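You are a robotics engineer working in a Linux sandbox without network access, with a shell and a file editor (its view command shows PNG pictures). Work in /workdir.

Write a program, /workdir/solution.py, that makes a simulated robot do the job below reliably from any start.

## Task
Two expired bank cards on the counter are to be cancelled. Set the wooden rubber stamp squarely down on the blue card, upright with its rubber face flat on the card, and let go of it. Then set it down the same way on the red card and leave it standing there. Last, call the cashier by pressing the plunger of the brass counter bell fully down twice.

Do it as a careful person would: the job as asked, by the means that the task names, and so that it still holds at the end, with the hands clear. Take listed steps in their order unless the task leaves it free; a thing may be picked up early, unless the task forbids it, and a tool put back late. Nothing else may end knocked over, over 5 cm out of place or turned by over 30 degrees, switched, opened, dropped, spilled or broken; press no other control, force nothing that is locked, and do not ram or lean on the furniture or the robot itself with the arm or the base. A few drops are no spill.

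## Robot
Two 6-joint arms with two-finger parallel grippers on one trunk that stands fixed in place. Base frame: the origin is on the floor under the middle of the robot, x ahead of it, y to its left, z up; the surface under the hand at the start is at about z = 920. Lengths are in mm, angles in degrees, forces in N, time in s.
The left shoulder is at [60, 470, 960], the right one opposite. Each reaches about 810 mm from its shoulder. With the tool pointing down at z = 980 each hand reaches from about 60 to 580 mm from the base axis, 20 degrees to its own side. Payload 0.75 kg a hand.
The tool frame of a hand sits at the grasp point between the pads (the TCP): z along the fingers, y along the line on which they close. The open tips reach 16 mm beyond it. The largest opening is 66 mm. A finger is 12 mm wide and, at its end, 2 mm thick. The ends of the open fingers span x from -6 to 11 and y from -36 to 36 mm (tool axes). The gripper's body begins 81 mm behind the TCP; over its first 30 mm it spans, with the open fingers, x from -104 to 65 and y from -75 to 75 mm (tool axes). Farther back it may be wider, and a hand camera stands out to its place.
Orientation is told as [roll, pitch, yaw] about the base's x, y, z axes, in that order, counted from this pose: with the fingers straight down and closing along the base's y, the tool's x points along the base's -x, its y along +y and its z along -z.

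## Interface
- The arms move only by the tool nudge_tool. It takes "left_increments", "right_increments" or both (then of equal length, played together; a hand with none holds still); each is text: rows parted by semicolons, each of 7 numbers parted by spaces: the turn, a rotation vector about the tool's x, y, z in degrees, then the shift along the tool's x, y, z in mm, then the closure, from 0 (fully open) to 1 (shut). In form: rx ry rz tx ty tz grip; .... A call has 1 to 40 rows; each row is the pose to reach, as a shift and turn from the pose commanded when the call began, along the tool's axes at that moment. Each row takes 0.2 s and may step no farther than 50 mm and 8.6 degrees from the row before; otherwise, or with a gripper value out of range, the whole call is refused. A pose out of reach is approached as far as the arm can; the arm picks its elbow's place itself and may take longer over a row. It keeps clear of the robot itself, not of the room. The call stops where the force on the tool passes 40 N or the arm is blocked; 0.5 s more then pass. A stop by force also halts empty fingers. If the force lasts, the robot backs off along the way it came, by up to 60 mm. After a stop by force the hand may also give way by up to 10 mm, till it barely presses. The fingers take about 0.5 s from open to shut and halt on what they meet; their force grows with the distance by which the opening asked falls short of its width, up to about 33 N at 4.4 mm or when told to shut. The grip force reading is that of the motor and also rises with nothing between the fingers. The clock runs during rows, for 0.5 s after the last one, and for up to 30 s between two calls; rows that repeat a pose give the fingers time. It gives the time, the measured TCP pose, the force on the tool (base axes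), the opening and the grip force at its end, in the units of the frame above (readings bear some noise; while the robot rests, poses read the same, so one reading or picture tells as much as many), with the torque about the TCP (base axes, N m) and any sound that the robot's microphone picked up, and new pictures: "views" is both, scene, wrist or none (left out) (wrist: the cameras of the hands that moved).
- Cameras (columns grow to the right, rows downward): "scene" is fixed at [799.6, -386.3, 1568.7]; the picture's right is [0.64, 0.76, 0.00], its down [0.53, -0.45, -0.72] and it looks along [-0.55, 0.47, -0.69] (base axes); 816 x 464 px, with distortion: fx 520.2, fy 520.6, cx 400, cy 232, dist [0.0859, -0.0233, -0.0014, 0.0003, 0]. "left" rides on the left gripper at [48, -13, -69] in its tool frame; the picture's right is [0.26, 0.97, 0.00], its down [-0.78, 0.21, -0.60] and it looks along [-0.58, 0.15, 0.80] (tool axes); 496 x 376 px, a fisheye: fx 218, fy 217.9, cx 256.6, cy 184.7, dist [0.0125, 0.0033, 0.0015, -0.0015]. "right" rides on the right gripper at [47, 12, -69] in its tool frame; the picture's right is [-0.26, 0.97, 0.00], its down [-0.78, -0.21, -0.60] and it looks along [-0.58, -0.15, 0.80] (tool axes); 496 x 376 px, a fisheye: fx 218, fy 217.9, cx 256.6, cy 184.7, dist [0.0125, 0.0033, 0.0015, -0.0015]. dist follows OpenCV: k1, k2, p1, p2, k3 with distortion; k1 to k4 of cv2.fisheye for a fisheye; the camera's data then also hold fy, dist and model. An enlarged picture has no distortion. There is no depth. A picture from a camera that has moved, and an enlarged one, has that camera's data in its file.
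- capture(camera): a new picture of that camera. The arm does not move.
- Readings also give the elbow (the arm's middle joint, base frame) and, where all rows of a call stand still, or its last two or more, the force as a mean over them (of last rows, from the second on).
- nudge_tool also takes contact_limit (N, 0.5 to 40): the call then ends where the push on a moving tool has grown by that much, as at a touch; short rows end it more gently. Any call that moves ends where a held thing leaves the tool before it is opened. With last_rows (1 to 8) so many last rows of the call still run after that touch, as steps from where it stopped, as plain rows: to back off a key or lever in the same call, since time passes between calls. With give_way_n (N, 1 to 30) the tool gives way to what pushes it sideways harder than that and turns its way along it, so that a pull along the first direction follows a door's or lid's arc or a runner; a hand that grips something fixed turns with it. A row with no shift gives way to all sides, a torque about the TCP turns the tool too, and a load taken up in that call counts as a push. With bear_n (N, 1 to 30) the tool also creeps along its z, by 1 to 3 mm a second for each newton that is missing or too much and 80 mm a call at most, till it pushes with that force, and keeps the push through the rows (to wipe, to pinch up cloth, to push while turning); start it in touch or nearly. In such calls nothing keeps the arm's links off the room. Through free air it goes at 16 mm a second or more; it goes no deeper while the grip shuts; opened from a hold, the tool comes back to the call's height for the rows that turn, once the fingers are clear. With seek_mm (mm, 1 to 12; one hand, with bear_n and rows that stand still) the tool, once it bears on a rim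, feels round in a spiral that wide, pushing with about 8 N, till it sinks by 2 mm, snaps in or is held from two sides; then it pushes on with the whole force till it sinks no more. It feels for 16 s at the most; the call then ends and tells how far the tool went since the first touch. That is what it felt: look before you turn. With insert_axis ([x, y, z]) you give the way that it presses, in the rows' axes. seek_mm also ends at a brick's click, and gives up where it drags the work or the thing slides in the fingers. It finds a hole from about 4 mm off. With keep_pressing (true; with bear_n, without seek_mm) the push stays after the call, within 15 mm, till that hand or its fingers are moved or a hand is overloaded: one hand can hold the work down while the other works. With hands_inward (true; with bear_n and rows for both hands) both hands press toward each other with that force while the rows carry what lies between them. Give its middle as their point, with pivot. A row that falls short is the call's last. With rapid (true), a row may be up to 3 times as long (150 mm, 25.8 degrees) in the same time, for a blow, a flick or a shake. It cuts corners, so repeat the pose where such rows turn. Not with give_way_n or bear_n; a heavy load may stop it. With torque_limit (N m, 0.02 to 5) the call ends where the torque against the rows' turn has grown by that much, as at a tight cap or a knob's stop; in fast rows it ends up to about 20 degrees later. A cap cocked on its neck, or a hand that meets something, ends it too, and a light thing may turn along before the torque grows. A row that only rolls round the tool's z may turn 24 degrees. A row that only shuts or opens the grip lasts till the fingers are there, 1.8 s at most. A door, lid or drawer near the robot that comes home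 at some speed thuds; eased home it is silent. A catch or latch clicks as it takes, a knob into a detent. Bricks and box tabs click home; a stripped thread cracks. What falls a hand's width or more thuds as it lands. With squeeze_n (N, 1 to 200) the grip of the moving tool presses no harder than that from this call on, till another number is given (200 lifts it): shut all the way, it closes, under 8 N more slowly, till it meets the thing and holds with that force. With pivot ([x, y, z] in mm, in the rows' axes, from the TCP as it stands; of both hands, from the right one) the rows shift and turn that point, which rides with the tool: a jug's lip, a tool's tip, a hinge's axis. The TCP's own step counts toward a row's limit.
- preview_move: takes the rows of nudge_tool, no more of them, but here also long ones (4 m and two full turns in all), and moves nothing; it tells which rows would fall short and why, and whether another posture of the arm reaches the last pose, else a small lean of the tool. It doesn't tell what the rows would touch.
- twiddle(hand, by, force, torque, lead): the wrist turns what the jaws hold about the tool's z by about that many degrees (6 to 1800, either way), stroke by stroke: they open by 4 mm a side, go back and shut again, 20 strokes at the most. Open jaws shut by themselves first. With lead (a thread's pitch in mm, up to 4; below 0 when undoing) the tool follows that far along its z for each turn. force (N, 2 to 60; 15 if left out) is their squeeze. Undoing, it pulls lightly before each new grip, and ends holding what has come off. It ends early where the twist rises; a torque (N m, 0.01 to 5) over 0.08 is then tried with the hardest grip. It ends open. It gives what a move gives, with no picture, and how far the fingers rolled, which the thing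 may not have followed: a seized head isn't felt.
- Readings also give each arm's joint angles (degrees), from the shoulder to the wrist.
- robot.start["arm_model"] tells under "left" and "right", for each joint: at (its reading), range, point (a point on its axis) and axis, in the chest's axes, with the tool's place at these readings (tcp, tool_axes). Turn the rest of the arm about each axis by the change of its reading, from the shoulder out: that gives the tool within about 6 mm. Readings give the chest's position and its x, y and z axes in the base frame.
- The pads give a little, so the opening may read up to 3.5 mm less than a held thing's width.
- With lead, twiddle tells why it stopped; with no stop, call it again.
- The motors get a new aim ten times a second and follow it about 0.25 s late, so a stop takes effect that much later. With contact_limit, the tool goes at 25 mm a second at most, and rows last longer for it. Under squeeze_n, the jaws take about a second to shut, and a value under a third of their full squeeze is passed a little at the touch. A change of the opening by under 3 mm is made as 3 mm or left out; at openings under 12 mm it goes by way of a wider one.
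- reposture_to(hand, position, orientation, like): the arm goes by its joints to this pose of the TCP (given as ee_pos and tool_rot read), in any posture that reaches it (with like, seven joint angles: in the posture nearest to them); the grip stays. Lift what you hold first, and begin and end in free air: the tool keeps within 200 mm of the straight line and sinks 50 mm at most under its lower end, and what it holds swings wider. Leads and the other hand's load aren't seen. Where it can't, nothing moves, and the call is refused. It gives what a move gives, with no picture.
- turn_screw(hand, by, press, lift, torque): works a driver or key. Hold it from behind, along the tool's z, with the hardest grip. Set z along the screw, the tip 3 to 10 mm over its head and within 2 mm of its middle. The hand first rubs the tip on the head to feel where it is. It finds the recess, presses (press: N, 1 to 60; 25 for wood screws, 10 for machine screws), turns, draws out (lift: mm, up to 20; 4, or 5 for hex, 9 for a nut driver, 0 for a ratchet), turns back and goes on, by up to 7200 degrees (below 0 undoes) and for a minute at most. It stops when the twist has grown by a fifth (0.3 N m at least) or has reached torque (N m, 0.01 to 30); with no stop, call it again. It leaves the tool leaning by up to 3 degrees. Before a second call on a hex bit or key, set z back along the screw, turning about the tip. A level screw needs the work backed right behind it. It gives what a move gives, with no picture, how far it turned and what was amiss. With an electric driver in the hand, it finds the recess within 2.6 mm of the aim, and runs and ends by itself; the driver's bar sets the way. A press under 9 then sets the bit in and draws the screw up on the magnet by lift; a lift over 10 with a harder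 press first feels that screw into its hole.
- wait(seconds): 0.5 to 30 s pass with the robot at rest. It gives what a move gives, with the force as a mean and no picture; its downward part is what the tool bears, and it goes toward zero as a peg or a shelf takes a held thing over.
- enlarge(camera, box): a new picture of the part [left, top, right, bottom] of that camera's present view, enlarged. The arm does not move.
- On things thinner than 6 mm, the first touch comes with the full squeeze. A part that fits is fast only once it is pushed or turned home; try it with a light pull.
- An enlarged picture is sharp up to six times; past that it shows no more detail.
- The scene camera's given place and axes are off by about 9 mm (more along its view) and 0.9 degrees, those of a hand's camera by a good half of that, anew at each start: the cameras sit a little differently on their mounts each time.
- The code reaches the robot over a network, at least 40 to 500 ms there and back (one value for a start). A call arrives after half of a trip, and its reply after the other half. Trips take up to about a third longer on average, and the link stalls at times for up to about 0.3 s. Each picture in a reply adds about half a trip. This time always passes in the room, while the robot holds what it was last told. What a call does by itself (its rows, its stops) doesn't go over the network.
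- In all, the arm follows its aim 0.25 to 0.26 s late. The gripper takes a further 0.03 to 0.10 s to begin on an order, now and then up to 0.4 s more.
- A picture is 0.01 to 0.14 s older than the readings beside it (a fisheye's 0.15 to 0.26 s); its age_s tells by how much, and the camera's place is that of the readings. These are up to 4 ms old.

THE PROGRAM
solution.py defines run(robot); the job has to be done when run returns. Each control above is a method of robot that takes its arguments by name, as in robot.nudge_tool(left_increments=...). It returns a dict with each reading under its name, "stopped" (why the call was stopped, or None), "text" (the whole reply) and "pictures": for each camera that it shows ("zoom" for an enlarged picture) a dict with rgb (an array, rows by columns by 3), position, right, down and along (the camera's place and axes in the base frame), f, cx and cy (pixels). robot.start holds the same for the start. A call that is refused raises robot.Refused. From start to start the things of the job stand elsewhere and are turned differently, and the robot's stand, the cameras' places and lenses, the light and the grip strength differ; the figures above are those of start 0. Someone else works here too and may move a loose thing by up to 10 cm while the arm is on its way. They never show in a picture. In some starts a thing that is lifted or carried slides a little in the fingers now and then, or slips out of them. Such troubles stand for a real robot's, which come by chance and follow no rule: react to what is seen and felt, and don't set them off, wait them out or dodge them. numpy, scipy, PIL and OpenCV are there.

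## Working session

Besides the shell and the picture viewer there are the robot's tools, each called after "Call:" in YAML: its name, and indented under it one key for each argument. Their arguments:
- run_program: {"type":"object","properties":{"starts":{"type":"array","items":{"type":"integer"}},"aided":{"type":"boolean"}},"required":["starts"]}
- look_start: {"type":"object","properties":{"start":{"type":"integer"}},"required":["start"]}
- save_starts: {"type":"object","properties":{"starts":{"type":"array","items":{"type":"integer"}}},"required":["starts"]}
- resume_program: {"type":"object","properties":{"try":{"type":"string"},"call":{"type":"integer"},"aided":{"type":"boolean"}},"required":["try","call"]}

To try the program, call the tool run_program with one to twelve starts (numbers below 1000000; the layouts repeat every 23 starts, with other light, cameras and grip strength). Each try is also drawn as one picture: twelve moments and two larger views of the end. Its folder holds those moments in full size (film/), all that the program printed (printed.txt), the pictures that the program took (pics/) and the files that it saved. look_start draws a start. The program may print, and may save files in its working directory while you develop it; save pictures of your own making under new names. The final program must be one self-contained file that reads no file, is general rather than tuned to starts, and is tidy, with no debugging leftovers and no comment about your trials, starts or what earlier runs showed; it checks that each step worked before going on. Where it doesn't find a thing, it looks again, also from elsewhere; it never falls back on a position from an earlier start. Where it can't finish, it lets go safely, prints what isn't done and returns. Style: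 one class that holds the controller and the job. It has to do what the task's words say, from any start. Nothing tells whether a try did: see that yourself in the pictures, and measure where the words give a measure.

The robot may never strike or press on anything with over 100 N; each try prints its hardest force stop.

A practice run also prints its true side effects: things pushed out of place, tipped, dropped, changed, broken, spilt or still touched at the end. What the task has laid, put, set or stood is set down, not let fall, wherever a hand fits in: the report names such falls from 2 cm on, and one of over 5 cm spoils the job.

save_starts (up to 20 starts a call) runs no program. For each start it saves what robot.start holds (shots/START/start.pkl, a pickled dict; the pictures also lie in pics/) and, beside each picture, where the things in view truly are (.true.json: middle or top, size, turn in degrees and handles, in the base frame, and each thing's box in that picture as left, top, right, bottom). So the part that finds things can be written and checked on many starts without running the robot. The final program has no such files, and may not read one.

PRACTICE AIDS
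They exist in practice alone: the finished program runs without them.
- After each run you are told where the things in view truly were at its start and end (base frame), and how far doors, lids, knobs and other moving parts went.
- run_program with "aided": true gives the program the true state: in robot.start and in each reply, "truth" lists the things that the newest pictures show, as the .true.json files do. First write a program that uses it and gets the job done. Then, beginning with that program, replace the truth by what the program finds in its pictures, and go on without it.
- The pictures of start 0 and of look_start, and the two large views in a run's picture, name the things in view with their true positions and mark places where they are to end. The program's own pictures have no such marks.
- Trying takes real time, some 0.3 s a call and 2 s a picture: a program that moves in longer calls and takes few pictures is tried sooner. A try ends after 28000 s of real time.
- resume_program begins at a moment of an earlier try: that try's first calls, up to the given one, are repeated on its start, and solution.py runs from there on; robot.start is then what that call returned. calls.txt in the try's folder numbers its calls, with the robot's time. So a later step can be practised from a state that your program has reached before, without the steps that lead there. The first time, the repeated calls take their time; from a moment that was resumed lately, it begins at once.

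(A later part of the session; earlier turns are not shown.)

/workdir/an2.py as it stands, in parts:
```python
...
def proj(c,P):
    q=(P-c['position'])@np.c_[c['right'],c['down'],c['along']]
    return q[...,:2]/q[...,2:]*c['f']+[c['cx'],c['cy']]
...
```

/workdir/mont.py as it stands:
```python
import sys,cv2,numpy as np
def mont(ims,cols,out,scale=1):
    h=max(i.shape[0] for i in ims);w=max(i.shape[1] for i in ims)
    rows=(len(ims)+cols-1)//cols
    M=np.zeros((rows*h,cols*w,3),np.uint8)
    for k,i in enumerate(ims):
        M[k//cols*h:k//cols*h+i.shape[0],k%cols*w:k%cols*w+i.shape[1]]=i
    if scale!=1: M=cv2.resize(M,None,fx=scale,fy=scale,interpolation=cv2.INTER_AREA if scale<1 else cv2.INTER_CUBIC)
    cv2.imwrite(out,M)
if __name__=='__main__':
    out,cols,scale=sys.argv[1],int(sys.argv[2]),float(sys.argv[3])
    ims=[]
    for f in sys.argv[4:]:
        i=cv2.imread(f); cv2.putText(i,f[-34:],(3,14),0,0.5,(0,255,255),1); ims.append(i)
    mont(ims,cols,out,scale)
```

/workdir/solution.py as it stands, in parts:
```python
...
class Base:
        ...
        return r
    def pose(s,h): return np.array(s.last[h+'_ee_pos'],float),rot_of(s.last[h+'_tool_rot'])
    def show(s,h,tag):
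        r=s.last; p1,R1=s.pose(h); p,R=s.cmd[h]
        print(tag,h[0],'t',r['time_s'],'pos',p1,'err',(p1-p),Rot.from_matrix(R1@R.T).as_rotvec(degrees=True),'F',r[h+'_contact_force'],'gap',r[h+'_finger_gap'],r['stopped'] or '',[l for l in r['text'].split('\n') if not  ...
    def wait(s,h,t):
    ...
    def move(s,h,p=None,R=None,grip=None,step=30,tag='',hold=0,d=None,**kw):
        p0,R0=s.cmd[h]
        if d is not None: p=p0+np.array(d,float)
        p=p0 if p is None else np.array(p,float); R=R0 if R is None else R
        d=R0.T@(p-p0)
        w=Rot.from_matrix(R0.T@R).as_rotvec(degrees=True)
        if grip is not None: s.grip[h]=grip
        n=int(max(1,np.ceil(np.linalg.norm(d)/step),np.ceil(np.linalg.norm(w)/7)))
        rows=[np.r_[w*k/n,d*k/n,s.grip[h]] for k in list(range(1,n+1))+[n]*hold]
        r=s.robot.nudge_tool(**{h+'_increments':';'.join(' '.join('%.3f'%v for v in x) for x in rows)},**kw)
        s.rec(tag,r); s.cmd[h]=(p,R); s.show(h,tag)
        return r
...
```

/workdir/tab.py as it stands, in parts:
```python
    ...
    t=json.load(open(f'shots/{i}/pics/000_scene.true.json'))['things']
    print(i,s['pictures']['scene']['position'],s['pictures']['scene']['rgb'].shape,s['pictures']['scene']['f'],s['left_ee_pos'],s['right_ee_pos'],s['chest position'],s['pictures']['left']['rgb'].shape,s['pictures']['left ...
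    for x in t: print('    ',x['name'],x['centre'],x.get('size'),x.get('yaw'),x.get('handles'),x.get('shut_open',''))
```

View /workdir/v/a.png

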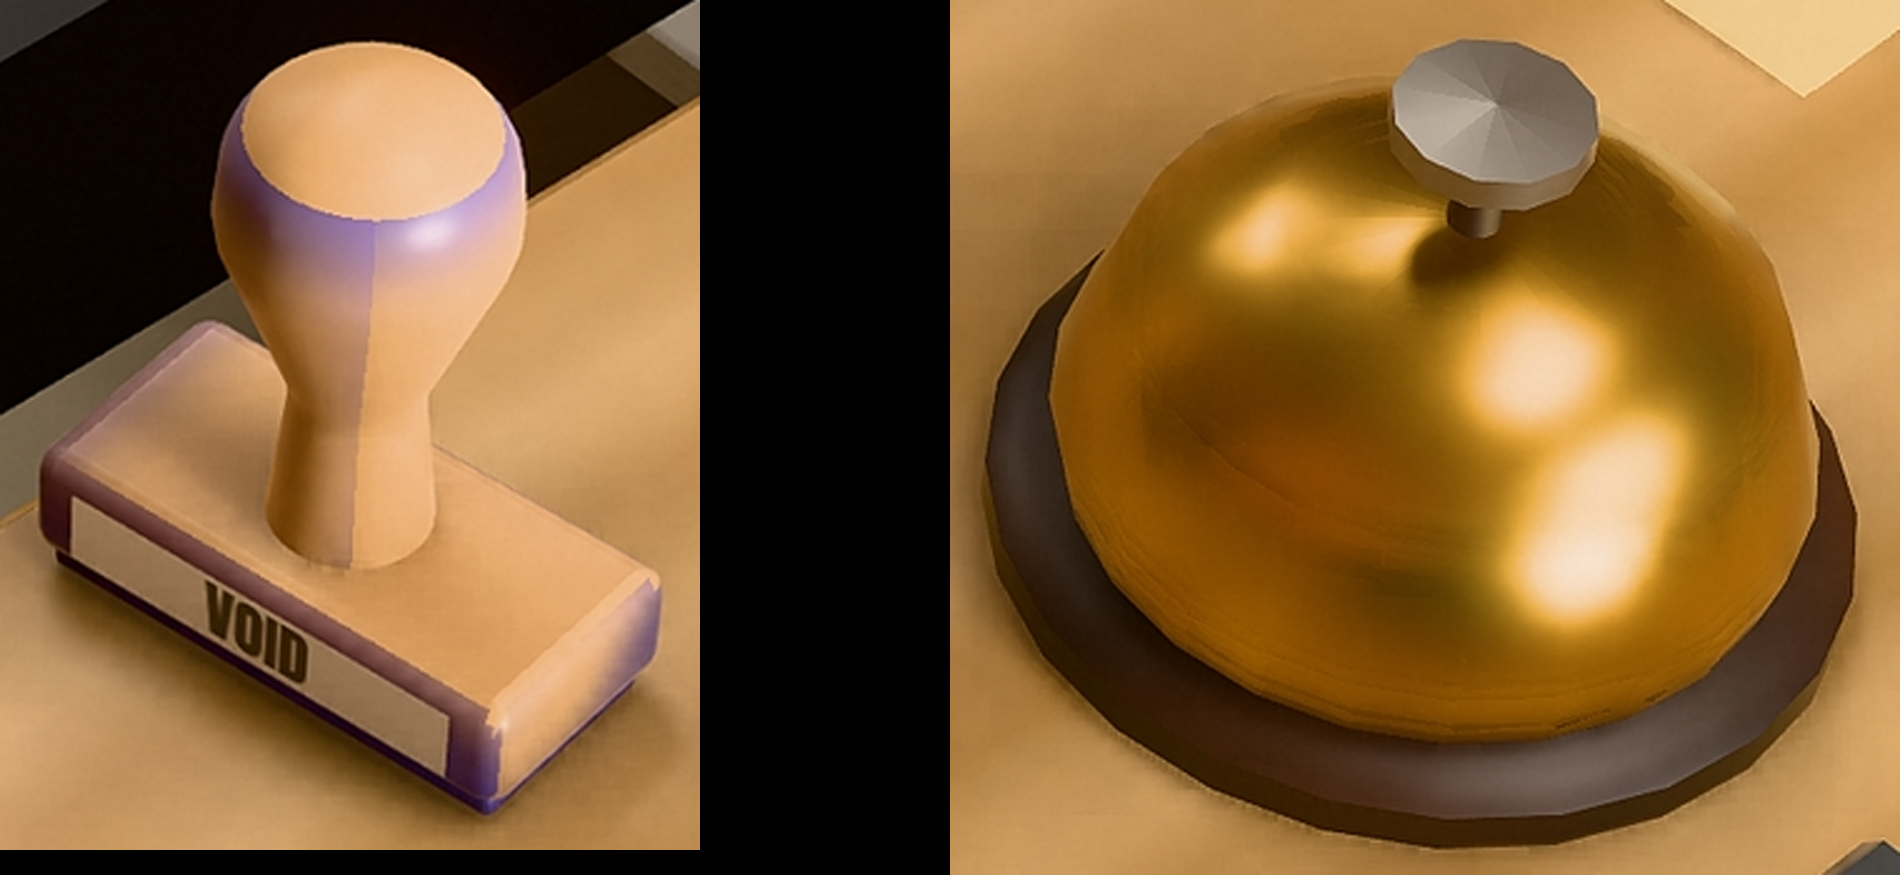

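View /workdir/v/b.png

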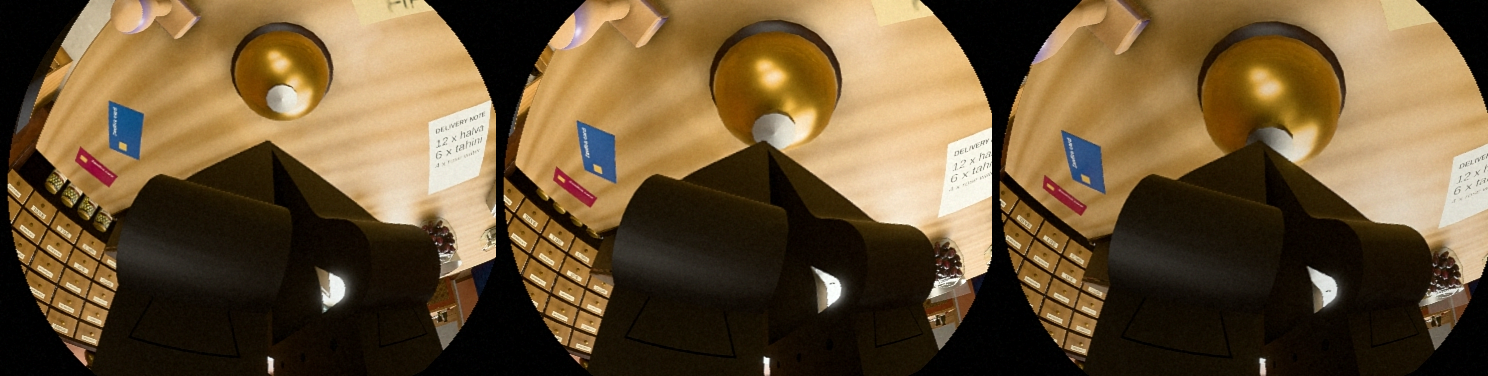

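```bash
cd /workdir; mkdir -p src; cat > src/head.py <<'E'
"""Stamp the blue card, then the red card, then ring the counter bell twice.

Things are found by fitting their outlines to the edges in a picture. The scene
camera gives the layout. The working hand's camera then measures each thing
against the fingers, so that the errors of the arm's readings cancel.
Poses are 4 x 4 matrices; lengths are in mm and angles in degrees.
"""
import itertools

import cv2
import numpy as np
from scipy.spatial import cKDTree
from scipy.spatial.transform import Rotation

COUNTER_Z = 920.0
WORK_AREA = np.array([[250.0, -460.0], [640.0, 330.0]])

# The things. Each has its origin in the middle of its underside and z up.
CARD_HALF = np.array([42.8, 27.0])
BLOCK_HALF = np.array([31.0, 16.0, 9.0])
BLOCK_Z, BLOCK_ROUNDING = 12.0, 2.0
KNOB_RADIUS, KNOB_Z = 16.0, 65.0
CAP_RADIUS, CAP_Z = 13.15, 74.0
NECK = np.array([[8.9, 21.0], [7.2, 40.0], [14.0, 57.0]])
BELL_RINGS = np.array([[47.6, 0.0], [47.6, 5.0], [42.3, 10.0]])
DOME_TOP = 48.0
PLUNGER_RADIUS, PLUNGER_TOP, PLUNGER_TRAVEL = 10.75, 65.0, 7.0

E
cat > src/geom.py <<'E'

# ---------------------------------------------------------------- geometry

def unit(v):
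    return v / np.maximum(np.linalg.norm(v, axis=-1, keepdims=True), 1e-9)


def frame(position=(0, 0, 0), rotation=np.eye(3)):
    pose = np.eye(4)
    pose[:3, :3], pose[:3, 3] = rotation, position
    return pose


def turn(x=0.0, y=0.0, z=0.0):
    """The rotation matrix of a rotation vector."""
    return Rotation.from_rotvec([x, y, z], degrees=True).as_matrix()


def turn_of(rotation):
    return Rotation.from_matrix(rotation).as_rotvec(degrees=True)


def apply(pose, points):
    return np.asarray(points) @ pose[:3, :3].T + pose[:3, 3]


def inverse(pose):
    return np.linalg.inv(pose)


def shifted(pose, shift):
    return frame(shift) @ pose


def difference(pose, other):
    """The shift and the turn, in base axes, that lead from other to pose."""
    return np.r_[pose[:3, 3] - other[:3, 3], turn_of(pose[:3, :3] @ other[:3, :3].T)]


def changed(pose, change):
    return frame(pose[:3, 3] + change[:3], turn(*change[3:]) @ pose[:3, :3])


def yaw_of(pose):
    return np.degrees(np.arctan2(pose[1, 0], pose[0, 0]))


def tilt_of(pose):
    return np.degrees(np.arccos(np.clip(pose[2, 2], -1, 1)))


def wrapped(angle, period=360.0):
    return (angle + period / 2) % period - period / 2


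def on_counter(xy, yaw=0.0):
    return frame([xy[0], xy[1], COUNTER_Z], turn(z=yaw))

E
cat > src/vis.py <<'E'

# ---------------------------------------------------------------- outlines
# An outline is an array of rows: a point, the edge's direction there, the part.

def ring(radius, z, count):
    angle = np.linspace(0, 2 * np.pi, count, endpoint=False)
    cos, sin, zero = np.cos(angle), np.sin(angle), np.zeros(count)
    return np.c_[radius * cos, radius * sin, zero + z, -sin, cos, zero]


def line(start, end, spacing=3.0):
    count = max(1, int(np.linalg.norm(end - start) / spacing))
    points = start + np.outer((np.arange(count) + 0.5) / count, end - start)
    return np.c_[points, np.tile(unit(end - start), (count, 1))]


def in_stamp(points, margin):
    radial, z = np.hypot(points[..., 0], points[..., 1]), points[..., 2]
    beyond = np.abs(points - [0, 0, BLOCK_Z]) - (BLOCK_HALF - BLOCK_ROUNDING)
    block = np.linalg.norm(np.maximum(beyond, 0), axis=-1) < BLOCK_ROUNDING + margin
    neck = radial < np.interp(z, NECK[:, 1], NECK[:, 0], left=-9, right=-9) + margin
    knob = (np.hypot(radial, z - KNOB_Z) < KNOB_RADIUS + margin) & (z < CAP_Z + margin)
    return block | neck | knob


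def in_bell(points, margin):
    radial, z = np.hypot(points[..., 0], points[..., 1]), points[..., 2]
    rim, rim_z = BELL_RINGS[-1]
    base = radial < np.interp(z, BELL_RINGS[:, 1], BELL_RINGS[:, 0], right=-9) + margin
    dome = np.hypot(radial / (rim + margin), (z - rim_z) / (DOME_TOP - rim_z + margin)) < 1
    head = (radial < PLUNGER_RADIUS + margin) & (np.abs(z - PLUNGER_TOP + 2) < 2 + margin)
    return base | dome | head


def in_sight(points, eye, solid, margin=-0.3):
    steps = np.r_[1:10:1.5, 12:120:4][:, None, None]
    return ~solid(points + steps * unit(eye - points), margin).any(axis=0)


def block_outline(eye):
    """The contour of a box with rounded edges."""
    inner, axes, pieces = BLOCK_HALF - BLOCK_ROUNDING, np.eye(3), []
    for axis, signs in itertools.product(range(3), itertools.product((-1, 1), repeat=2)):
        outward = np.insert(signs, axis, 0)
        middle = outward * inner + [0, 0, BLOCK_Z]
        normal = unit(np.cross(axes[axis], eye - middle))
        normal *= np.sign(normal @ outward)
        if (normal * outward >= 0).all():
            middle = middle + BLOCK_ROUNDING * normal
            pieces.append(line(middle - inner * axes[axis], middle + inner * axes[axis]))
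    return np.vstack(pieces)


def handle_outline(eye):
    """The rim of the knob's cap, and the contours of the knob and the neck."""
    sight = eye - [0, 0, KNOB_Z]
    sine = KNOB_RADIUS / np.linalg.norm(sight)
    across = unit(np.cross(sight, [0.01, 0, 1]))
    axes = np.array([across, np.cross(unit(sight), across), unit(sight)])
    ball = ring(KNOB_RADIUS * np.sqrt(max(1 - sine ** 2, 0)), KNOB_RADIUS * sine, 32)
    ball = np.c_[ball[:, :3] @ axes + [0, 0, KNOB_Z], ball[:, 3:] @ axes]
    pieces = [ring(CAP_RADIUS, CAP_Z, 32), ball[(ball[:, 2] > NECK[-1, 1]) & (ball[:, 2] < CAP_Z)]]
    for (r0, z0), (r1, z1) in zip(NECK, NECK[1:]):
        cosine = (r0 + (r1 - r0) / (z1 - z0) * (eye[2] - z0)) / max(np.hypot(*eye[:2]), 1)
        for side in (-1, 1) if abs(cosine) < 0.9 else ():
            angle = np.arctan2(eye[1], eye[0]) + side * np.arccos(cosine)
            out = np.array([np.cos(angle), np.sin(angle), 0])
            pieces.append(line(r0 * out + [0, 0, z0], r1 * out + [0, 0, z1], 4.0))
    return np.vstack(pieces)


def outline(kind, eye):
    """The edges of a thing that show from eye, all in the thing's own frame."""
    if kind == "stamp":
        parts, solid = [block_outline(eye), handle_outline(eye)], in_stamp
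    elif kind == "bell":
        parts = [np.vstack([ring(radius, z, 40) for radius, z in BELL_RINGS]),
                 np.vstack([ring(PLUNGER_RADIUS, PLUNGER_TOP - drop, 24) for drop in (0, 4)])]
        solid = in_bell
    else:
        corners = np.array([[1, 1, 0], [-1, 1, 0], [-1, -1, 0], [1, -1, 0]]) * np.r_[CARD_HALF, 0]
        sides = [line(corners[i - 1], corners[i]) for i in range(4)]
        parts, solid = [np.vstack(sides[0::2]), np.vstack(sides[1::2])], None
    rows = np.vstack([np.c_[part, np.full(len(part), i)] for i, part in enumerate(parts)])
    return rows[in_sight(rows[:, :3], eye, solid)] if solid else rows


# ---------------------------------------------------------------- pictures

def camera_pose(picture):
    axes = np.c_[picture["right"], picture["down"], picture["along"]]
    return frame(picture["position"], turn(*turn_of(axes)))


def lens(picture):
    """The camera matrix, the distortion and the OpenCV module that handles them."""
    matrix = np.array([[picture["f"], 0, picture["cx"]],
                       [0, picture.get("fy", picture["f"]), picture["cy"]], [0, 0, 1]])
    module = cv2.fisheye if picture.get("model") == "fisheye" else cv2
    return matrix, np.array(picture.get("dist", np.zeros(4)), float), module


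def pixels_of(picture, local_points):
    matrix, dist, module = lens(picture)
    points = np.array(local_points, float).reshape(-1, 1, 3)
    points[..., 2] = np.maximum(points[..., 2], 1.0)
    return module.projectPoints(points, np.zeros(3), np.zeros(3), matrix, dist)[0][:, 0]


def rays_of(picture, pixels):
    matrix, dist, module = lens(picture)
    flat = module.undistortPoints(np.array(pixels, float).reshape(-1, 1, 2), matrix, dist)[:, 0]
    return unit(np.c_[flat, np.ones(len(flat))])


def chart(local_points, f):
    """Stereographic picture coordinates, which serve for every kind of lens."""
    rays = unit(local_points)
    return 2 * f * rays[..., :2] / (1 + rays[..., 2:])


def edge_keys(spots, ahead):
    """Place and direction of edges as points whose distance tells how alike they are."""
    angle = 2 * np.arctan2(*(ahead - spots).T[::-1])
    return np.c_[spots, 10 * np.cos(angle), 10 * np.sin(angle)]


def make_view(picture, pose):
    """A picture with its camera's pose and its colour edges, found to a part of a pixel."""
    lab = cv2.cvtColor(picture["rgb"].astype(np.float32) / 255, cv2.COLOR_RGB2Lab)
    smooth = cv2.GaussianBlur(lab, (0, 0), 1.0)
    gx, gy = (cv2.Sobel(smooth, cv2.CV_32F, *order, scale=1 / 8) for order in ((1, 0), (0, 1)))
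    xx, yy, xy = (gx * gx).sum(2), (gy * gy).sum(2), (gx * gy).sum(2)
    strength = np.sqrt(np.hypot(xx - yy, 2 * xy))
    angle = 0.5 * np.arctan2(*(cv2.GaussianBlur(m, (0, 0), 1.0) for m in (2 * xy, xx - yy)))
    nx, ny = np.cos(angle), np.sin(angle)
    row, column = np.indices(strength.shape, dtype=np.float32)
    before, after = (cv2.remap(strength, column + s * nx, row + s * ny, cv2.INTER_LINEAR)
                     for s in (-1, 1))
    floor = np.clip(EDGE_K * np.percentile(strength[lab[..., 0] >= lab[..., 0].mean()], 40), EDGE_MIN, 2.0)
    peak = (strength > before) & (strength >= after) & (strength > floor)
    peak &= np.hypot(column - picture["cx"], row - picture["cy"]) < (
        1.1 * picture["f"] if picture.get("model") == "fisheye" else np.inf)
    peak[:2] = peak[-2:] = peak[:, :2] = peak[:, -2:] = False
    peak[0, 0] = not peak.any()
    offset = 0.5 * (after - before)[peak] / np.maximum((2 * strength - before - after)[peak], 1e-6)
    normal = np.c_[nx[peak], ny[peak]]
    pixels = np.c_[column[peak], row[peak]] + np.clip(offset, -1, 1)[:, None] * normal
    rays, ahead = rays_of(picture, pixels), rays_of(picture, pixels + normal[:, ::-1] * [-1, 1])
    keys = edge_keys(chart(rays, picture["f"]), chart(ahead, picture["f"]))
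    return dict(picture, pose=pose, lab=smooth, rays=rays, ahead=ahead, tree=cKDTree(keys))


def search(view, kind, area, rests, count=4):
    """Likely poses of a thing on the counter: its outline slides over the edges, seen from above.

    area holds two corners; rests are the ways the thing may lie, as poses at the origin.
    """
    eye, bins, step = view["pose"][:3, 3] - [0, 0, COUNTER_Z], 12, 2.0

    def dropped(rays):
        return eye[:2] + rays[:, :2] * eye[2] / np.maximum(-rays[:, 2:], 1e-3)

    def direction(rays, ahead):
        along = dropped(ahead) - dropped(rays)
        return np.arctan2(along[:, 1], along[:, 0]) * bins / np.pi

    corners = area + [[-55], [55]]
    corners = np.r_[corners, eye[:2] + (corners - eye[:2]) * eye[2] / max(eye[2] - 78, eye[2] / 2)]
    origin, size = corners.min(0), np.ceil(np.ptp(corners, axis=0)).astype(int)
    rays, ahead = (view[key] @ view["pose"][:3, :3].T for key in ("rays", "ahead"))
    cells, angles = np.rint(dropped(rays) - origin).astype(int), direction(rays, ahead)
    within = ((cells > 5) & (cells < size - 6)).all(1)
    nearness = np.empty((bins, *size), np.float32)
    for k in range(bins):
        blank = np.ones(size, np.uint8)
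        blank[tuple(cells[within & (np.abs(wrapped(angles - k, bins)) < 1.1)].T)] = 0
        nearness[k] = np.exp(-0.5 * (np.minimum(cv2.distanceTransform(blank, cv2.DIST_L2, 3), 20) / 2.0) ** 2)
        nearness[k] -= 0.7 * cv2.blur(nearness[k], (41, 41))

    xs, ys = (np.arange(low, high, step) for low, high in area.T)
    scores = np.zeros((len(rests), len(xs), len(ys)), np.float32)
    tiles = [np.array_split(np.arange(len(v)), int(np.ptp(v) / (0.45 * eye[2])) + 1) for v in (xs, ys)]
    for (k, rest), i, j in itertools.product(enumerate(rests), *tiles):
        middle = np.array([xs[i].mean(), ys[j].mean(), 0])
        pose = shifted(rest, middle)
        edges = outline(kind, apply(inverse(pose), eye))[::2]
        rays = apply(pose, edges[:, :3]) - eye
        which = np.rint(direction(rays, rays + edges[:, 3:6] @ pose[:3, :3].T)).astype(int) % bins
        spot, gain = dropped(rays) - origin, eye[2] / np.maximum(-rays[:, 2:], 1)
        u, v = (np.clip(np.rint(spot[:, [a]] + gain * (grid - middle[a])), 0, size[a] - 1).astype(int)
                for a, grid in enumerate((xs[i], ys[j])))
        scores[k, i[0]:i[-1] + 1, j[0]:j[-1] + 1] = nearness[
            which[:, None, None], u[:, :, None], v[:, None, :]].mean(0)

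    best, poses = scores.max(0), []
    for _ in range(count):
        i, j = np.unravel_index(best.argmax(), best.shape)
        poses.append(shifted(rests[scores[:, i, j].argmax()], [xs[i], ys[j], COUNTER_Z]))
        best[max(i - 3, 0):i + 4, max(j - 3, 0):j + 4] = -1
    return poses


def fit(view, kind, guess, doubt, stamp=None):
    """Fit a thing's outline to the edges near a guessed pose.

    doubt is how far the guess may be off (three shifts, three turns); stamp is the pose of the
    stamp if that may hide the thing. Gives the pose and, for each of the outline's two parts,
    the share that lies on edges.
    """
    pose, f, to_camera = guess, view["f"], inverse(view["pose"])
    eye = view["pose"][:3, 3]
    pixels_per_mm = f / np.linalg.norm(guess[:3, 3] - eye)
    for width in (4.0, 2.5, 1.5, 0.8, 0.4, 0.2):
        width = max(width * pixels_per_mm, 0.8)
        edges = outline(kind, apply(inverse(pose), eye))
        if stamp is not None:
            edges = edges[in_sight(apply(inverse(stamp) @ pose, edges[:, :3]),
                                   apply(inverse(stamp), eye), in_stamp, 2.0)]
        if len(edges) < 10:
            return guess, np.zeros(2)
        for _ in range(3):
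            points = apply(pose, edges[:, :3])
            spots = chart(apply(to_camera, points), f)
            ahead = chart(apply(to_camera @ pose, edges[:, :3] + 0.1 * edges[:, 3:6]), f)
            keys = edge_keys(spots, ahead)
            apart = view["tree"].data[view["tree"].query(keys)[1]] - keys
            normal = unit(ahead - spots)[:, ::-1] * [-1, 1]
            miss = (apart[:, :2] * normal).sum(1)
            alike = (np.hypot(*apart[:, 2:].T) < 7) & (np.hypot(*apart[:, :2].T) < np.abs(miss) + 1 + width)
            weight = alike / (1 + (miss / width) ** 2) ** 2 / max(width, 1.5) ** 2
            slope = np.stack([((chart(apply(to_camera, points + 0.1 * axis), f) - spots) * normal).sum(1)
                              for axis in np.eye(3)], axis=1) / 0.1
            slope = np.c_[slope, np.radians(np.cross(points - pose[:3, 3], slope))]
            prior = 1 / np.square(doubt)
            pose = changed(pose, np.linalg.solve(slope.T * weight @ slope + np.diag(prior),
                                                 slope.T * weight @ miss - prior * difference(pose, guess)))
    hit = alike & (np.abs(miss) < max(1.0, 0.5 * pixels_per_mm))
    return pose, np.array([hit[edges[:, 6] == part].sum() / max((edges[:, 6] == part).sum(), 8)
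                           for part in (0, 1)])

EDGE_K=3.0
EDGE_MIN=0.8
E
cat > dev.py <<'E'
import pickle,json,glob,time,sys
for _f in ('head','geom','vis'): exec(open(f'/workdir/src/{_f}.py').read())
from mont import mont
np.set_printoptions(suppress=True,precision=2,linewidth=170)
def draw(view,kind,pose,im=None,col=(0,255,0),s=2,edges=False):
    if im is None:
        im=cv2.resize(view['rgb'][...,::-1],None,fx=s,fy=s,interpolation=cv2.INTER_CUBIC)
        if edges:
            for u,v in (pixels_of(view,view['rays']*100)+.5)*s: im[int(np.clip(v,0,im.shape[0]-1)),int(np.clip(u,0,im.shape[1]-1))]=(255,0,0)
    e=outline(kind,apply(inverse(pose),view['pose'][:3,3]))
    for u,v in (pixels_of(view,apply(inverse(view['pose'])@pose,e[:,:3]))+.5)*s: cv2.circle(im,(int(u),int(v)),1+(s>1),col,-1)
    return im
def truths(things):
    out={};cards=['blue','red']
    for t in things:
        c=t['centre']
        if t['name']=='rubber stamp': out['stamp']=frame([c[0],c[1],c[2]-39],turn(z=t['yaw'])); out['tilt']=t['tilt']
        if t['name']=='bank card': out[cards.pop(0)]=on_counter(c,t['yaw'])
        if t['name']=='counter bell': out['bell']=on_counter(c)
    return out
UP=[frame(rotation=turn(z=a)) for a in np.arange(0,180,7.5)]
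E
cat > t1.py <<'E'
from dev import *
log=pickle.load(open('runs/003_start0/log.pkl','rb'))
ims=[]
for k,kind in ((1,'stamp'),(2,'bell'),(8,'stamp'),(10,'stamp')):
    p=log[k][1]['pictures']['zoom']; T=truths(log[k][1]['truth'])[kind]
    t=time.time(); v=make_view(p,camera_pose(p)); t1=time.time()
    c=search(v,kind,T[:2,3]+np.array([[-60],[60]]),UP if kind!='bell' else UP[:1]); t2=time.time()
    res=[fit(v,kind,g,[10,10,10,4,4,10]) for g in c]
    print(k,len(v['rays']),'times',t1-t,t2-t1,time.time()-t2)
    for (P,q),g in zip(res,c): print('  ',difference(g,T),difference(P,T),q)
    P=max(res,key=lambda r:r[1].sum())[0]
    im=draw(v,kind,P,edges=True); ims.append(im[80:900,400:1200] if k<3 else im[150:970,150:950])
mont(ims,2,'v/a.png',0.9)
E
python3 t1.py
```

```text
1 10016 times 0.18412280082702637 0.07801961898803711 0.07001328468322754
   [14.  8.  0.  0.  0. -9.] [17.5   4.14  3.9   0.16 -0.1  -7.58] [0.43 0.95]
   [18.  0.  0.  0.  0.  6.] [17.28  2.3   0.83 -1.01  0.65  9.34] [0.41 0.2 ]
   [22.  8.  0.  0.  0. -9.] [16.9   7.73 -0.68  1.57  0.26 -7.28] [0.39 0.23]
   [ 36.  -34.    0.    0.    0.   13.5] [ 32.32 -33.19  -1.54   0.23   0.42  12.57] [0.14 0.23]
2 10517 times 0.053682804107666016 0.015240669250488281 0.04147148132324219
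   [14. 10.  0.  0.  0.  0.] [15.9   5.94  5.8   1.08  0.63 -0.02] [0.73 0.89]
   [16.  2.  0.  0.  0.  0.] [15.35  2.12  2.35 -0.58  2.9   0.02] [0.3  0.05]
   [24.  4.  0.  0.  0.  0.] [19.17  7.78 -0.37  0.79  3.79 -0.03] [0.3  0.19]
   [8. 2. 0. 0. 0. 0.] [ 9.37  7.18 -4.06  2.87 -2.66 -0.02] [0.23 0.08]
8 11274 times 0.03279685974121094 0.19517731666564941 0.06332564353942871
   [ 0.  10.   0.   0.   0.  -1.5] [ 0.01 10.68 -4.97  0.88  2.15 -0.57] [0.51 0.67]
   [-18.   -8.    0.    0.    0.   73.5] [-16.7   -8.54  -3.63  -1.32  -1.55  72.06] [0.38 0.12]
   [ 8.  12.   0.   0.   0.  -1.5] [10.72 12.43 -7.74  2.59 -5.21 -1.08] [0.57 0.81]
   [-48.    2.    0.    0.    0.   73.5] [-48.55   2.78  -2.81   0.8    0.3   74.62] [0.27 0.09]
10 11985 times 0.03376460075378418 0.20536184310913086 0.06661701202392578
   [ -2.   10.    0.    0.    0.  163.5] [  0.28  11.73  -5.24   3.3   -4.44 173.9 ] [0.51 0.62]
   [ 6.  10.   0.   0.   0.  -1.5] [ 4.66 10.58 -1.62  1.12  1.78 -2.77] [0.4  0.16]
   [-56.   14.    0.    0.    0.   73.5] [-55.3   12.95  -2.14  -0.25   0.28  74.64] [0.27 0.19]
   [-30.  20.   0.   0.   0. 111.] [-30.54  20.44   0.64   0.1    0.46 111.36] [0.1  0.22]
```

View /workdir/v/a.png

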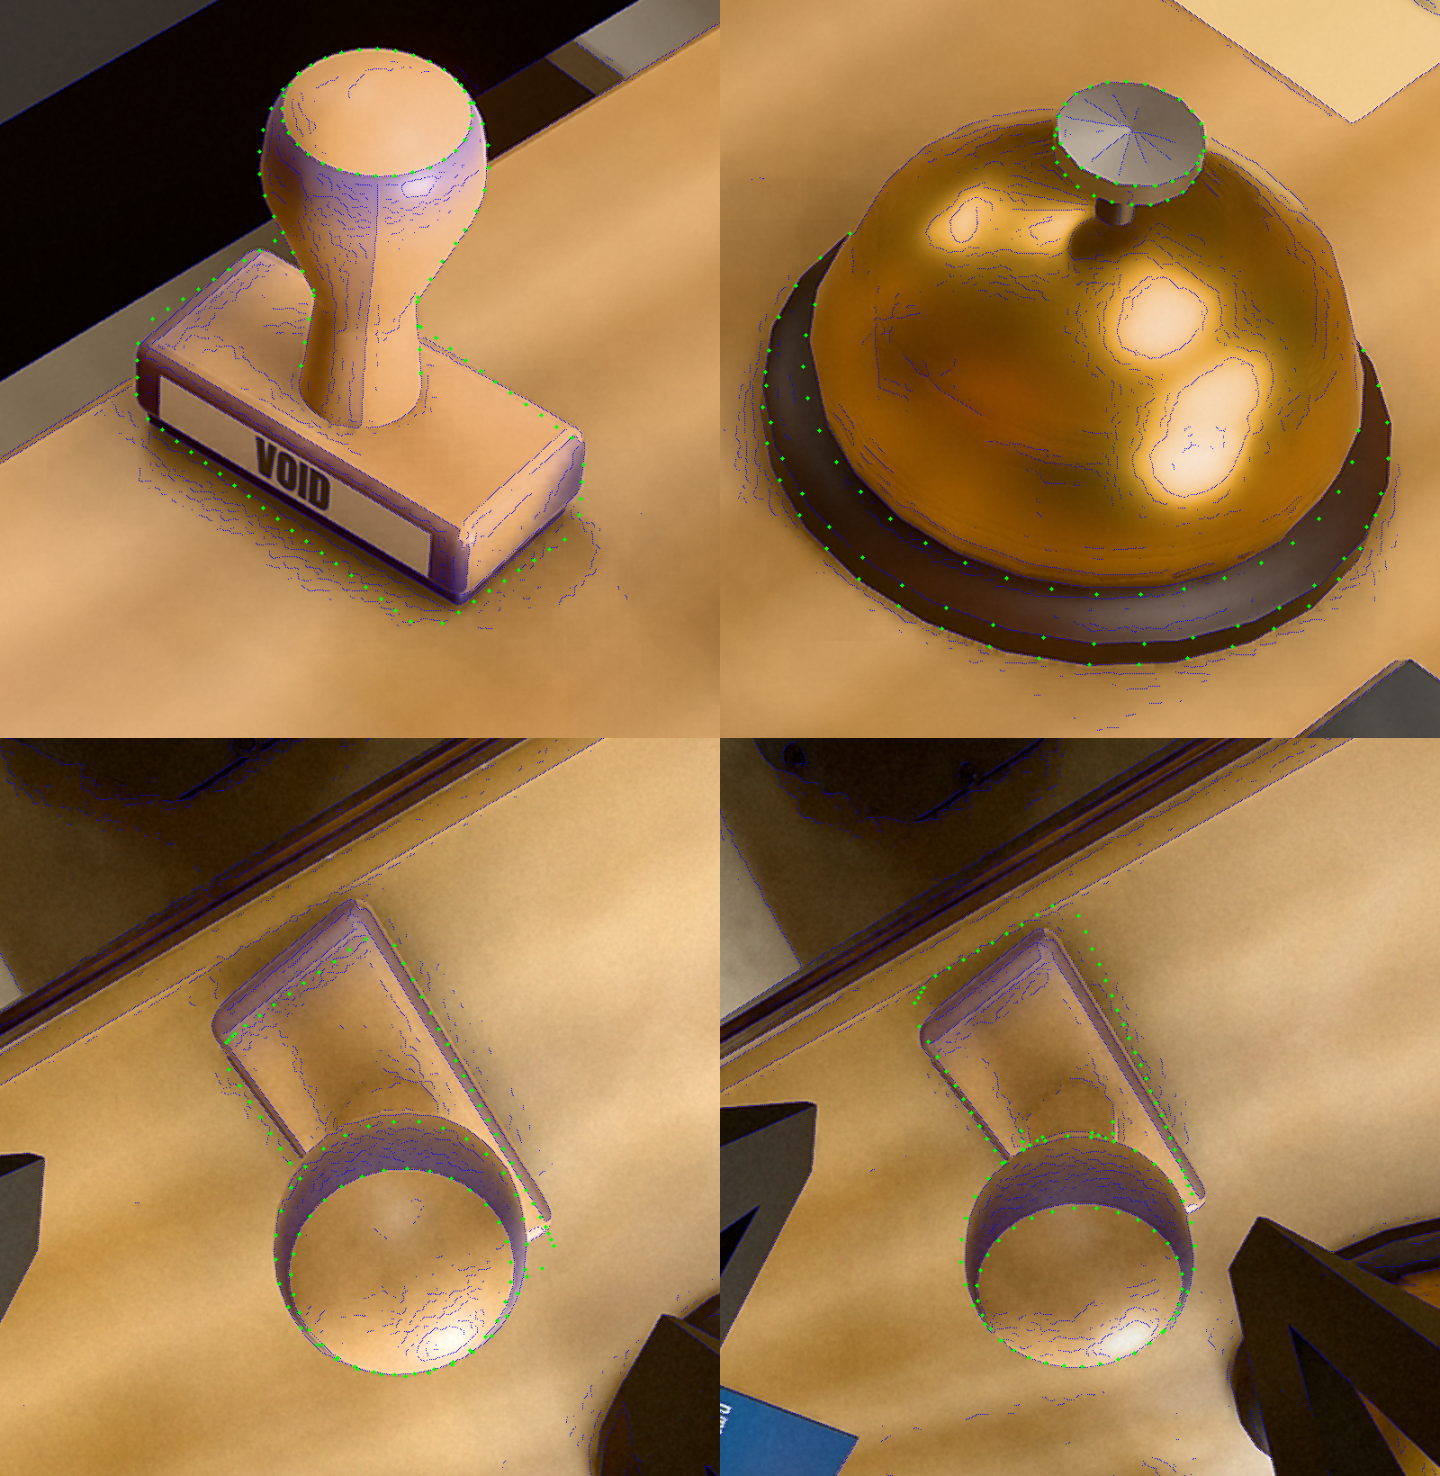

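```bash
cd /workdir; cat >> src/head.py <<'E'
# The robot.
SIDE = {"left": 1, "right": -1}
UPPER_ARM, FOREARM, WRIST_TO_TCP = 305.8, 300.0, 199.7
REACH = 580.0
JOINT_LAG = np.array([0.14, 0.48, 0.42, 0.15, 0.3, 0.17])
FULL_GAP, READY_GAP = 66.0, 56.0
HAND_POINTS = np.array(
    [(x, side * (READY_GAP / 2 + thick), z) for side in (-1, 1)
     for z, half, thick in ((16, 7, 3), (-5, 12, 12), (-30, 18, 22), (-55, 24, 30)) for x in (-half, half)]
    + [(x, y, z) for x in (-30, 15, 65) for y in (-75, -38, 0, 38, 75) for z in (-81, -115)]
    + [(x, y, z) for x in (-104, -65) for y in (-25, 25) for z in (-81, -125)]
    + [(55, y, -62) for y in (-20, 20)], float)
STAMP_POINTS = np.array([(x, y, 0) for x in (-31, -10, 10, 31) for y in (-16, 16)], float)

# The way of working.
GRIP_DEPTH = 3.0
CARRY_HEIGHT = 24.0
E
cat > src/kin.py <<'E'

# ---------------------------------------------------------------- the arms

def tool_rotation(heading, lean):
    """Fingers down, then leaned so that they point toward the heading."""
    return turn(z=heading) @ turn(y=180 - lean)


def knob_grip(heading, lean):
    """A tool pose on the knob, in the stamp's frame."""
    return backed(frame([0, 0, KNOB_Z], tool_rotation(heading, lean)), -GRIP_DEPTH)


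def backed(tool, distance):
    return tool @ frame([0, 0, -distance])


def wrist_of(tool):
    return tool[:3, 3] - WRIST_TO_TCP * tool[:3, 2]


def joints_of(shoulder, tool):
    """Waist, rise of the upper arm, bend of the elbow, and the wrist's roll, pitch and spin."""
    wrist = wrist_of(tool) - shoulder
    span = np.clip(np.linalg.norm(wrist), 50, UPPER_ARM + FOREARM - 4)
    at_shoulder, at_wrist = (np.arccos((near ** 2 + span ** 2 - far ** 2) / (2 * near * span))
                             for near, far in ((UPPER_ARM, FOREARM), (FOREARM, UPPER_ARM)))
    waist, rise, bend = np.degrees([np.arctan2(wrist[1], wrist[0]),
                                    np.arcsin(unit(wrist)[2]) + at_shoulder, at_shoulder + at_wrist])
    m = (turn(z=waist) @ turn(y=bend - rise)).T @ tool[:3, :3] @ turn(y=-90)
    return np.r_[waist, rise, bend, np.degrees([np.arctan2(m[1, 0], -m[2, 0]), np.arccos(np.clip(m[0, 0], -1, 1)),
                                                np.arctan2(m[0, 1], m[0, 2])])]


def tool_of(shoulder, joints):
    waist, rise, bend, roll, pitch, spin = joints
    upper = turn(z=waist) @ turn(y=-rise)
    fore = upper @ turn(y=bend)
    wrist = frame(shoulder + UPPER_ARM * upper[:, 0] + FOREARM * fore[:, 0],
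                  fore @ turn(x=roll) @ turn(y=pitch) @ turn(x=spin) @ turn(y=90))
    return backed(wrist, -WRIST_TO_TCP)


def strain(shoulder, tool, slack=0.0):
    """How awkward a tool pose is for the arm; infinite where it is not to be used."""
    span = np.linalg.norm(wrist_of(tool) - shoulder)
    if not 250 < span < REACH + 15 * slack:
        return np.inf
    roll, pitch, spin = joints_of(shoulder, tool)[3:]
    if max(abs(roll) - 80, 25 - pitch, pitch - 115, abs(spin) - 150) > 10 * slack:
        return np.inf
    return (max(span - 520, 0) / 25) ** 2 + (roll / 30) ** 2 + (spin / 80) ** 2 + (max(45 - pitch, 0) / 15) ** 2


def eased(count):
    """Shares of a way for count rows, slow at both ends."""
    return (1 - np.cos(np.pi * np.arange(1, count + 1) / count)) / 2

E
cat > src/data.py <<'E'
import pickle
np.set_printoptions(suppress=True,precision=1,linewidth=200)
class J:
    def __init__(self,robot):
        self.robot=robot; self.readings=dict(robot.start); self.log=[('start',None,robot.start)]
        self.shoulder={h:np.array(robot.start['arm_model'][h]['point'][1])+robot.start['chest position'] for h in SIDE}
        self.lag={h:np.zeros(6) for h in SIDE}; self.gap={h:66. for h in SIDE}; self.true={}; self.note('start',None,robot.start)
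    def note(self,tag,h,r):
        self.readings.update(r); self.log.append((tag,h,dict(self.readings,pictures=r.get('pictures',{}))))
        cards=[t for t in r['truth'] if t['name']=='bank card']
        for t in r['truth']:
            c=t['centre']
            if t['name']=='rubber stamp': self.true['stamp']=frame([c[0],c[1],c[2]-39],turn(z=t['yaw'])); self.tilt=t['tilt']
            if t['name']=='counter bell': self.true['bell']=on_counter(c)
        if len(cards)==2:
            for n,t in zip(('blue','red'),cards): self.true[n]=on_counter(t['centre'],t['yaw'])
        self.log[-1][2]['true']=dict(self.true,tilt=self.tilt)
    def tool(self,h):
        return frame(self.readings[h+'_ee_pos'],Rotation.from_euler('xyz',self.readings[h+'_tool_rot'],degrees=True).as_matrix()@turn(y=180))
    def follow(self,h,path,tag='',pressing=False,hold=1,**kw):
        S=self.shoulder[h]; q0=joints_of(S,self.tool(h)); lag=self.lag[h].copy()
        base=inverse(tool_of(S,q0+lag)); rows=[]; anchor=q0.copy(); way=np.zeros(6)
        for T in path:
            q=joints_of(S,T); m=np.abs(q-anchor)>0.12
            way[m]=np.sign(q-anchor)[m]; anchor[m]=q[m]
            lag=np.where(way!=0,way*JOINT_LAG,np.clip(lag,-JOINT_LAG,JOINT_LAG))
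            rel=base@tool_of(S,q+lag); rows.append(np.r_[turn_of(rel[:3,:3]),rel[:3,3],1-self.gap[h]/66])
        rows+=rows[-1:]*hold
        r=self.robot.nudge_tool(**{h+'_increments':';'.join(' '.join('%.3f'%v for v in x) for x in rows)},**kw)
        self.note(tag,h,r); q1=joints_of(S,self.tool(h))
        self.lag[h]=np.where((q1-q0)*way>0.1,way*JOINT_LAG,np.clip(q+lag-q1,-JOINT_LAG,JOINT_LAG))
        print(tag,h,r['time_s'],self.tool(h)[:3,3],'err',difference(self.tool(h),T),'lag',np.round((q+lag-q1)*way*10,1),'F',r[h+'_contact_force'],'gap',r[h+'_finger_gap'],'stamp',self.true['stamp'][:3,3],round(yaw_of(self.true['stamp'])),self.tilt,r['stopped'] or '',r.get('heard',''))
    def move(self,h,T,tag,speed=20,joint=False,**kw):
        T0=self.tool(h); d=difference(T,T0); S=self.shoulder[h]
        n=int(min(38,1.6*max(np.linalg.norm(d[:3])/speed,np.linalg.norm(d[3:])/6.5)+1))
        q0,q1=joints_of(S,T0),joints_of(S,T)
        self.follow(h,[tool_of(S,q0+s*(q1-q0)) if joint else changed(T0,d*s) for s in eased(n)],tag,**kw)
    def grip(self,h,gap,tag):
        g0=self.gap[h]; self.gap[h]=gap
        r=self.robot.nudge_tool(**{h+'_increments':';'.join('0 0 0 0 0 0 %.3f'%(1-g/66) for g in np.linspace(self.readings[h+'_finger_gap'],gap,7)[1:].clip(0,66))})
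        self.note(tag,h,r); print(tag,r[h+'_finger_gap'],r[h+'_grasp_force'],'stamp',self.true['stamp'][:3,3],round(yaw_of(self.true['stamp'])),self.tilt,r['stopped'])
    def reachable(self,h,T):
        w=wrist_of(T)-self.shoulder[h]; r=np.hypot(*w[:2]); over=r-np.sqrt(585**2-w[2]**2)
        return shifted(T,np.r_[-w[:2]/r*max(over,0),0])
    def look(self,h,tag,plain=False):
        if plain: self.note(tag,h,self.robot.capture(camera=h))
        self.note(tag,h,self.robot.enlarge(camera=h,box=[146,0,366,220]))
def run(robot):
    j=J(robot)
    try:
        for h in SIDE:
            T=j.tool(h); j.move(h,frame([215,T[1,3],max(T[2,3],1100)],T[:3,:3]),'back',30)
            j.move(h,frame([215,350*SIDE[h],1110],tool_rotation(-35*SIDE[h],10)),'home',35,joint=True,views='both')
        p=robot.start['pictures']['scene']
        for n,T in list(j.true.items()):
            q=apply(inverse(camera_pose(p)),T[:3,3]+[0,0,30 if n in('stamp','bell') else 0]); u,v=pixels_of(p,q)[0]; r=70*p['f']/q[2]
            j.note(n,'scene',robot.enlarge(camera='scene',box=[int(max(u-r,0)),int(max(v-r,0)),int(min(u+r,816)),int(min(v+r,464))]))
        for colour in ('blue','red'):
            best=[]
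            for h,a,l,fl in itertools.product(SIDE,range(0,360,10),range(0,50,5),(0,180)):
                G=knob_grip(a,l); c=strain(j.shoulder[h],j.true['stamp']@G)
                if c<np.inf: best.append((c+strain(j.shoulder[h],j.true[colour]@frame(rotation=turn(z=fl))@G)+((l-18)/10)**2,h,a,l,fl))
            c,h,a,l,fl=min(best); print('PLAN',colour,min(best)); G=knob_grip(a,l)
            if c==np.inf: return
            j.gap[h]=56
            j.move(h,j.reachable(h,backed(j.true['stamp']@G,95)),'hover',35,joint=True); j.look(h,'stamp',True)
            j.move(h,backed(j.true['stamp']@G,48),'pre',15); j.look(h,'stamp')
            j.move(h,backed(j.true['stamp']@G,46),'pre',15)
            j.move(h,j.true['stamp']@G,'at',10); j.look(h,'stamp')
            j.grip(h,0,'shut')
            T=j.tool(h); G=inverse(j.true['stamp'])@T
            j.move(h,shifted(T,[0,0,40]),'lift',10); j.look(h,'held')
            goal=lambda: j.true[colour]@frame(rotation=turn(z=fl))@G
            j.move(h,shifted(goal(),[0,0,40]),'carry',15); j.look(h,'held '+colour,True)
            j.move(h,shifted(goal(),[0,0,20]),'low',8); j.look(h,'held '+colour)
            for z in (6,3,0,-3,-6):
                j.move(h,shifted(goal(),[0,0,z]),'down',5)
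                if j.true['stamp'][2,3]<=921: break
            j.look(h,'held '+colour)
            j.grip(h,56,'open'); j.move(h,j.reachable(h,backed(j.tool(h),95)),'away',15); j.look(h,'on '+colour,True)
            print('RESULT',difference(j.true['stamp'],j.true[colour]))
            j.move(h,frame([215,350*SIDE[h],1110],tool_rotation(-35*SIDE[h],10)),'home',35,joint=True)
        h='left'; top=j.true['bell'][:3,3]+[0,0,65]; v=top-j.shoulder[h]; a=np.degrees(np.arctan2(v[1],v[0]))
        c,l=min((strain(j.shoulder[h],backed(frame(top,tool_rotation(a,l)),30))+(l/15)**2,l) for l in range(0,50,5)); print('BELL',c,l)
        j.gap[h]=0
        j.move(h,j.reachable(h,backed(frame(top+[0,0,80],tool_rotation(a,l)),16)),'hover',35,joint=True); j.look(h,'bell',True)
        j.move(h,backed(frame(top+[0,0,25],tool_rotation(a,l)),16),'pre',15); j.look(h,'bell')
    finally: pickle.dump(j.log,open('log.pkl','wb'))
E
cat src/{head,geom,vis,kin,data}.py > solution.py; sed -i "s/('head','geom','vis')/('head','geom','vis','kin')/" dev.py
cat > t2.py <<'E'
from dev import *
S={'left':np.array([60,470,960.]),'right':np.array([60,-470,960.])}
T=frame([400,-100,1000],tool_rotation(20,15)); print(np.abs(tool_of(S['right'],joints_of(S['right'],T))-T).max())
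for i in range(23):
    t=truths(json.load(open(f'shots/{i}/pics/000_scene.true.json'))['things']); out=[]
    for A,B in ((t['stamp'],t['blue']),(t['blue'],t['red'])):
        best=[]
        for h,a,l,fl in itertools.product(SIDE,range(0,360,10),range(0,50,5),(0,180)):
            G=knob_grip(a,l); c=strain(S[h],A@G)
            if c<np.inf: best.append((round(c+strain(S[h],B@frame(rotation=turn(z=fl))@G)+((l-18)/10)**2,1).__float__(),h,int(wrapped(a+yaw_of(A))),int(wrapped(a+fl+yaw_of(B))),l))
        out.append(min(best))
    print(i,out)
E
python3 t2.py
```

```text
1.4210854715202004e-13
0 [(3.6, 'right', 69, 5, 30), (1.0, 'right', 15, 80, 15)]
1 [(2.3, 'left', -75, -39, 30), (10.7, 'right', 51, -35, 35)]
2 [(1.4, 'left', -23, -80, 25), (1.3, 'right', 30, 77, 20)]
3 [(1.6, 'right', 51, 53, 30), (1.6, 'right', 43, 52, 25)]
4 [(0.7, 'right', 15, 59, 15), (1.1, 'right', 79, -15, 15)]
5 [(1.8, 'right', 82, 1, 25), (0.4, 'right', 21, 55, 20)]
6 [(2.1, 'right', 64, 31, 30), (2.2, 'right', 51, 27, 25)]
7 [(6.4, 'right', 50, 87, 35), (2.6, 'right', 27, 105, 25)]
8 [(4.3, 'left', -80, -38, 30), (7.5, 'right', 42, 92, 35)]
9 [(10.4, 'left', -75, -55, 40), (2.0, 'right', 35, 103, 20)]
10 [(0.3, 'right', 44, 70, 20), (0.3, 'right', 30, 50, 15)]
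11 [(9.5, 'right', 52, 105, 35), (0.3, 'right', 25, 35, 20)]
12 [(8.8, 'right', 100, -7, 35), (0.8, 'right', 33, 30, 25)]
13 [(0.9, 'right', 29, 53, 25), (2.5, 'right', 43, -40, 20)]
14 [(6.9, 'left', 18, -66, 30), (0.3, 'right', 34, 51, 15)]
15 [(1.4, 'right', 30, 96, 20), (0.5, 'right', 76, 5, 15)]
16 [(1.3, 'right', 38, 58, 25), (2.7, 'right', -32, 50, 20)]
17 [(1.0, 'right', 46, 56, 25), (0.4, 'right', 16, 49, 20)]
18 [(7.0, 'right', 1, 51, 35), (7.1, 'right', 41, 85, 35)]
19 [(1.9, 'right', 51, -31, 20), (0.7, 'right', 9, 54, 15)]
20 [(6.3, 'right', 16, 76, 30), (1.8, 'right', 26, 82, 25)]
21 [(0.2, 'right', 39, 51, 15), (0.1, 'right', 31, 32, 15)]
22 [(0.6, 'right', 17, 76, 15), (0.4, 'right', 26, 54, 15)]
```

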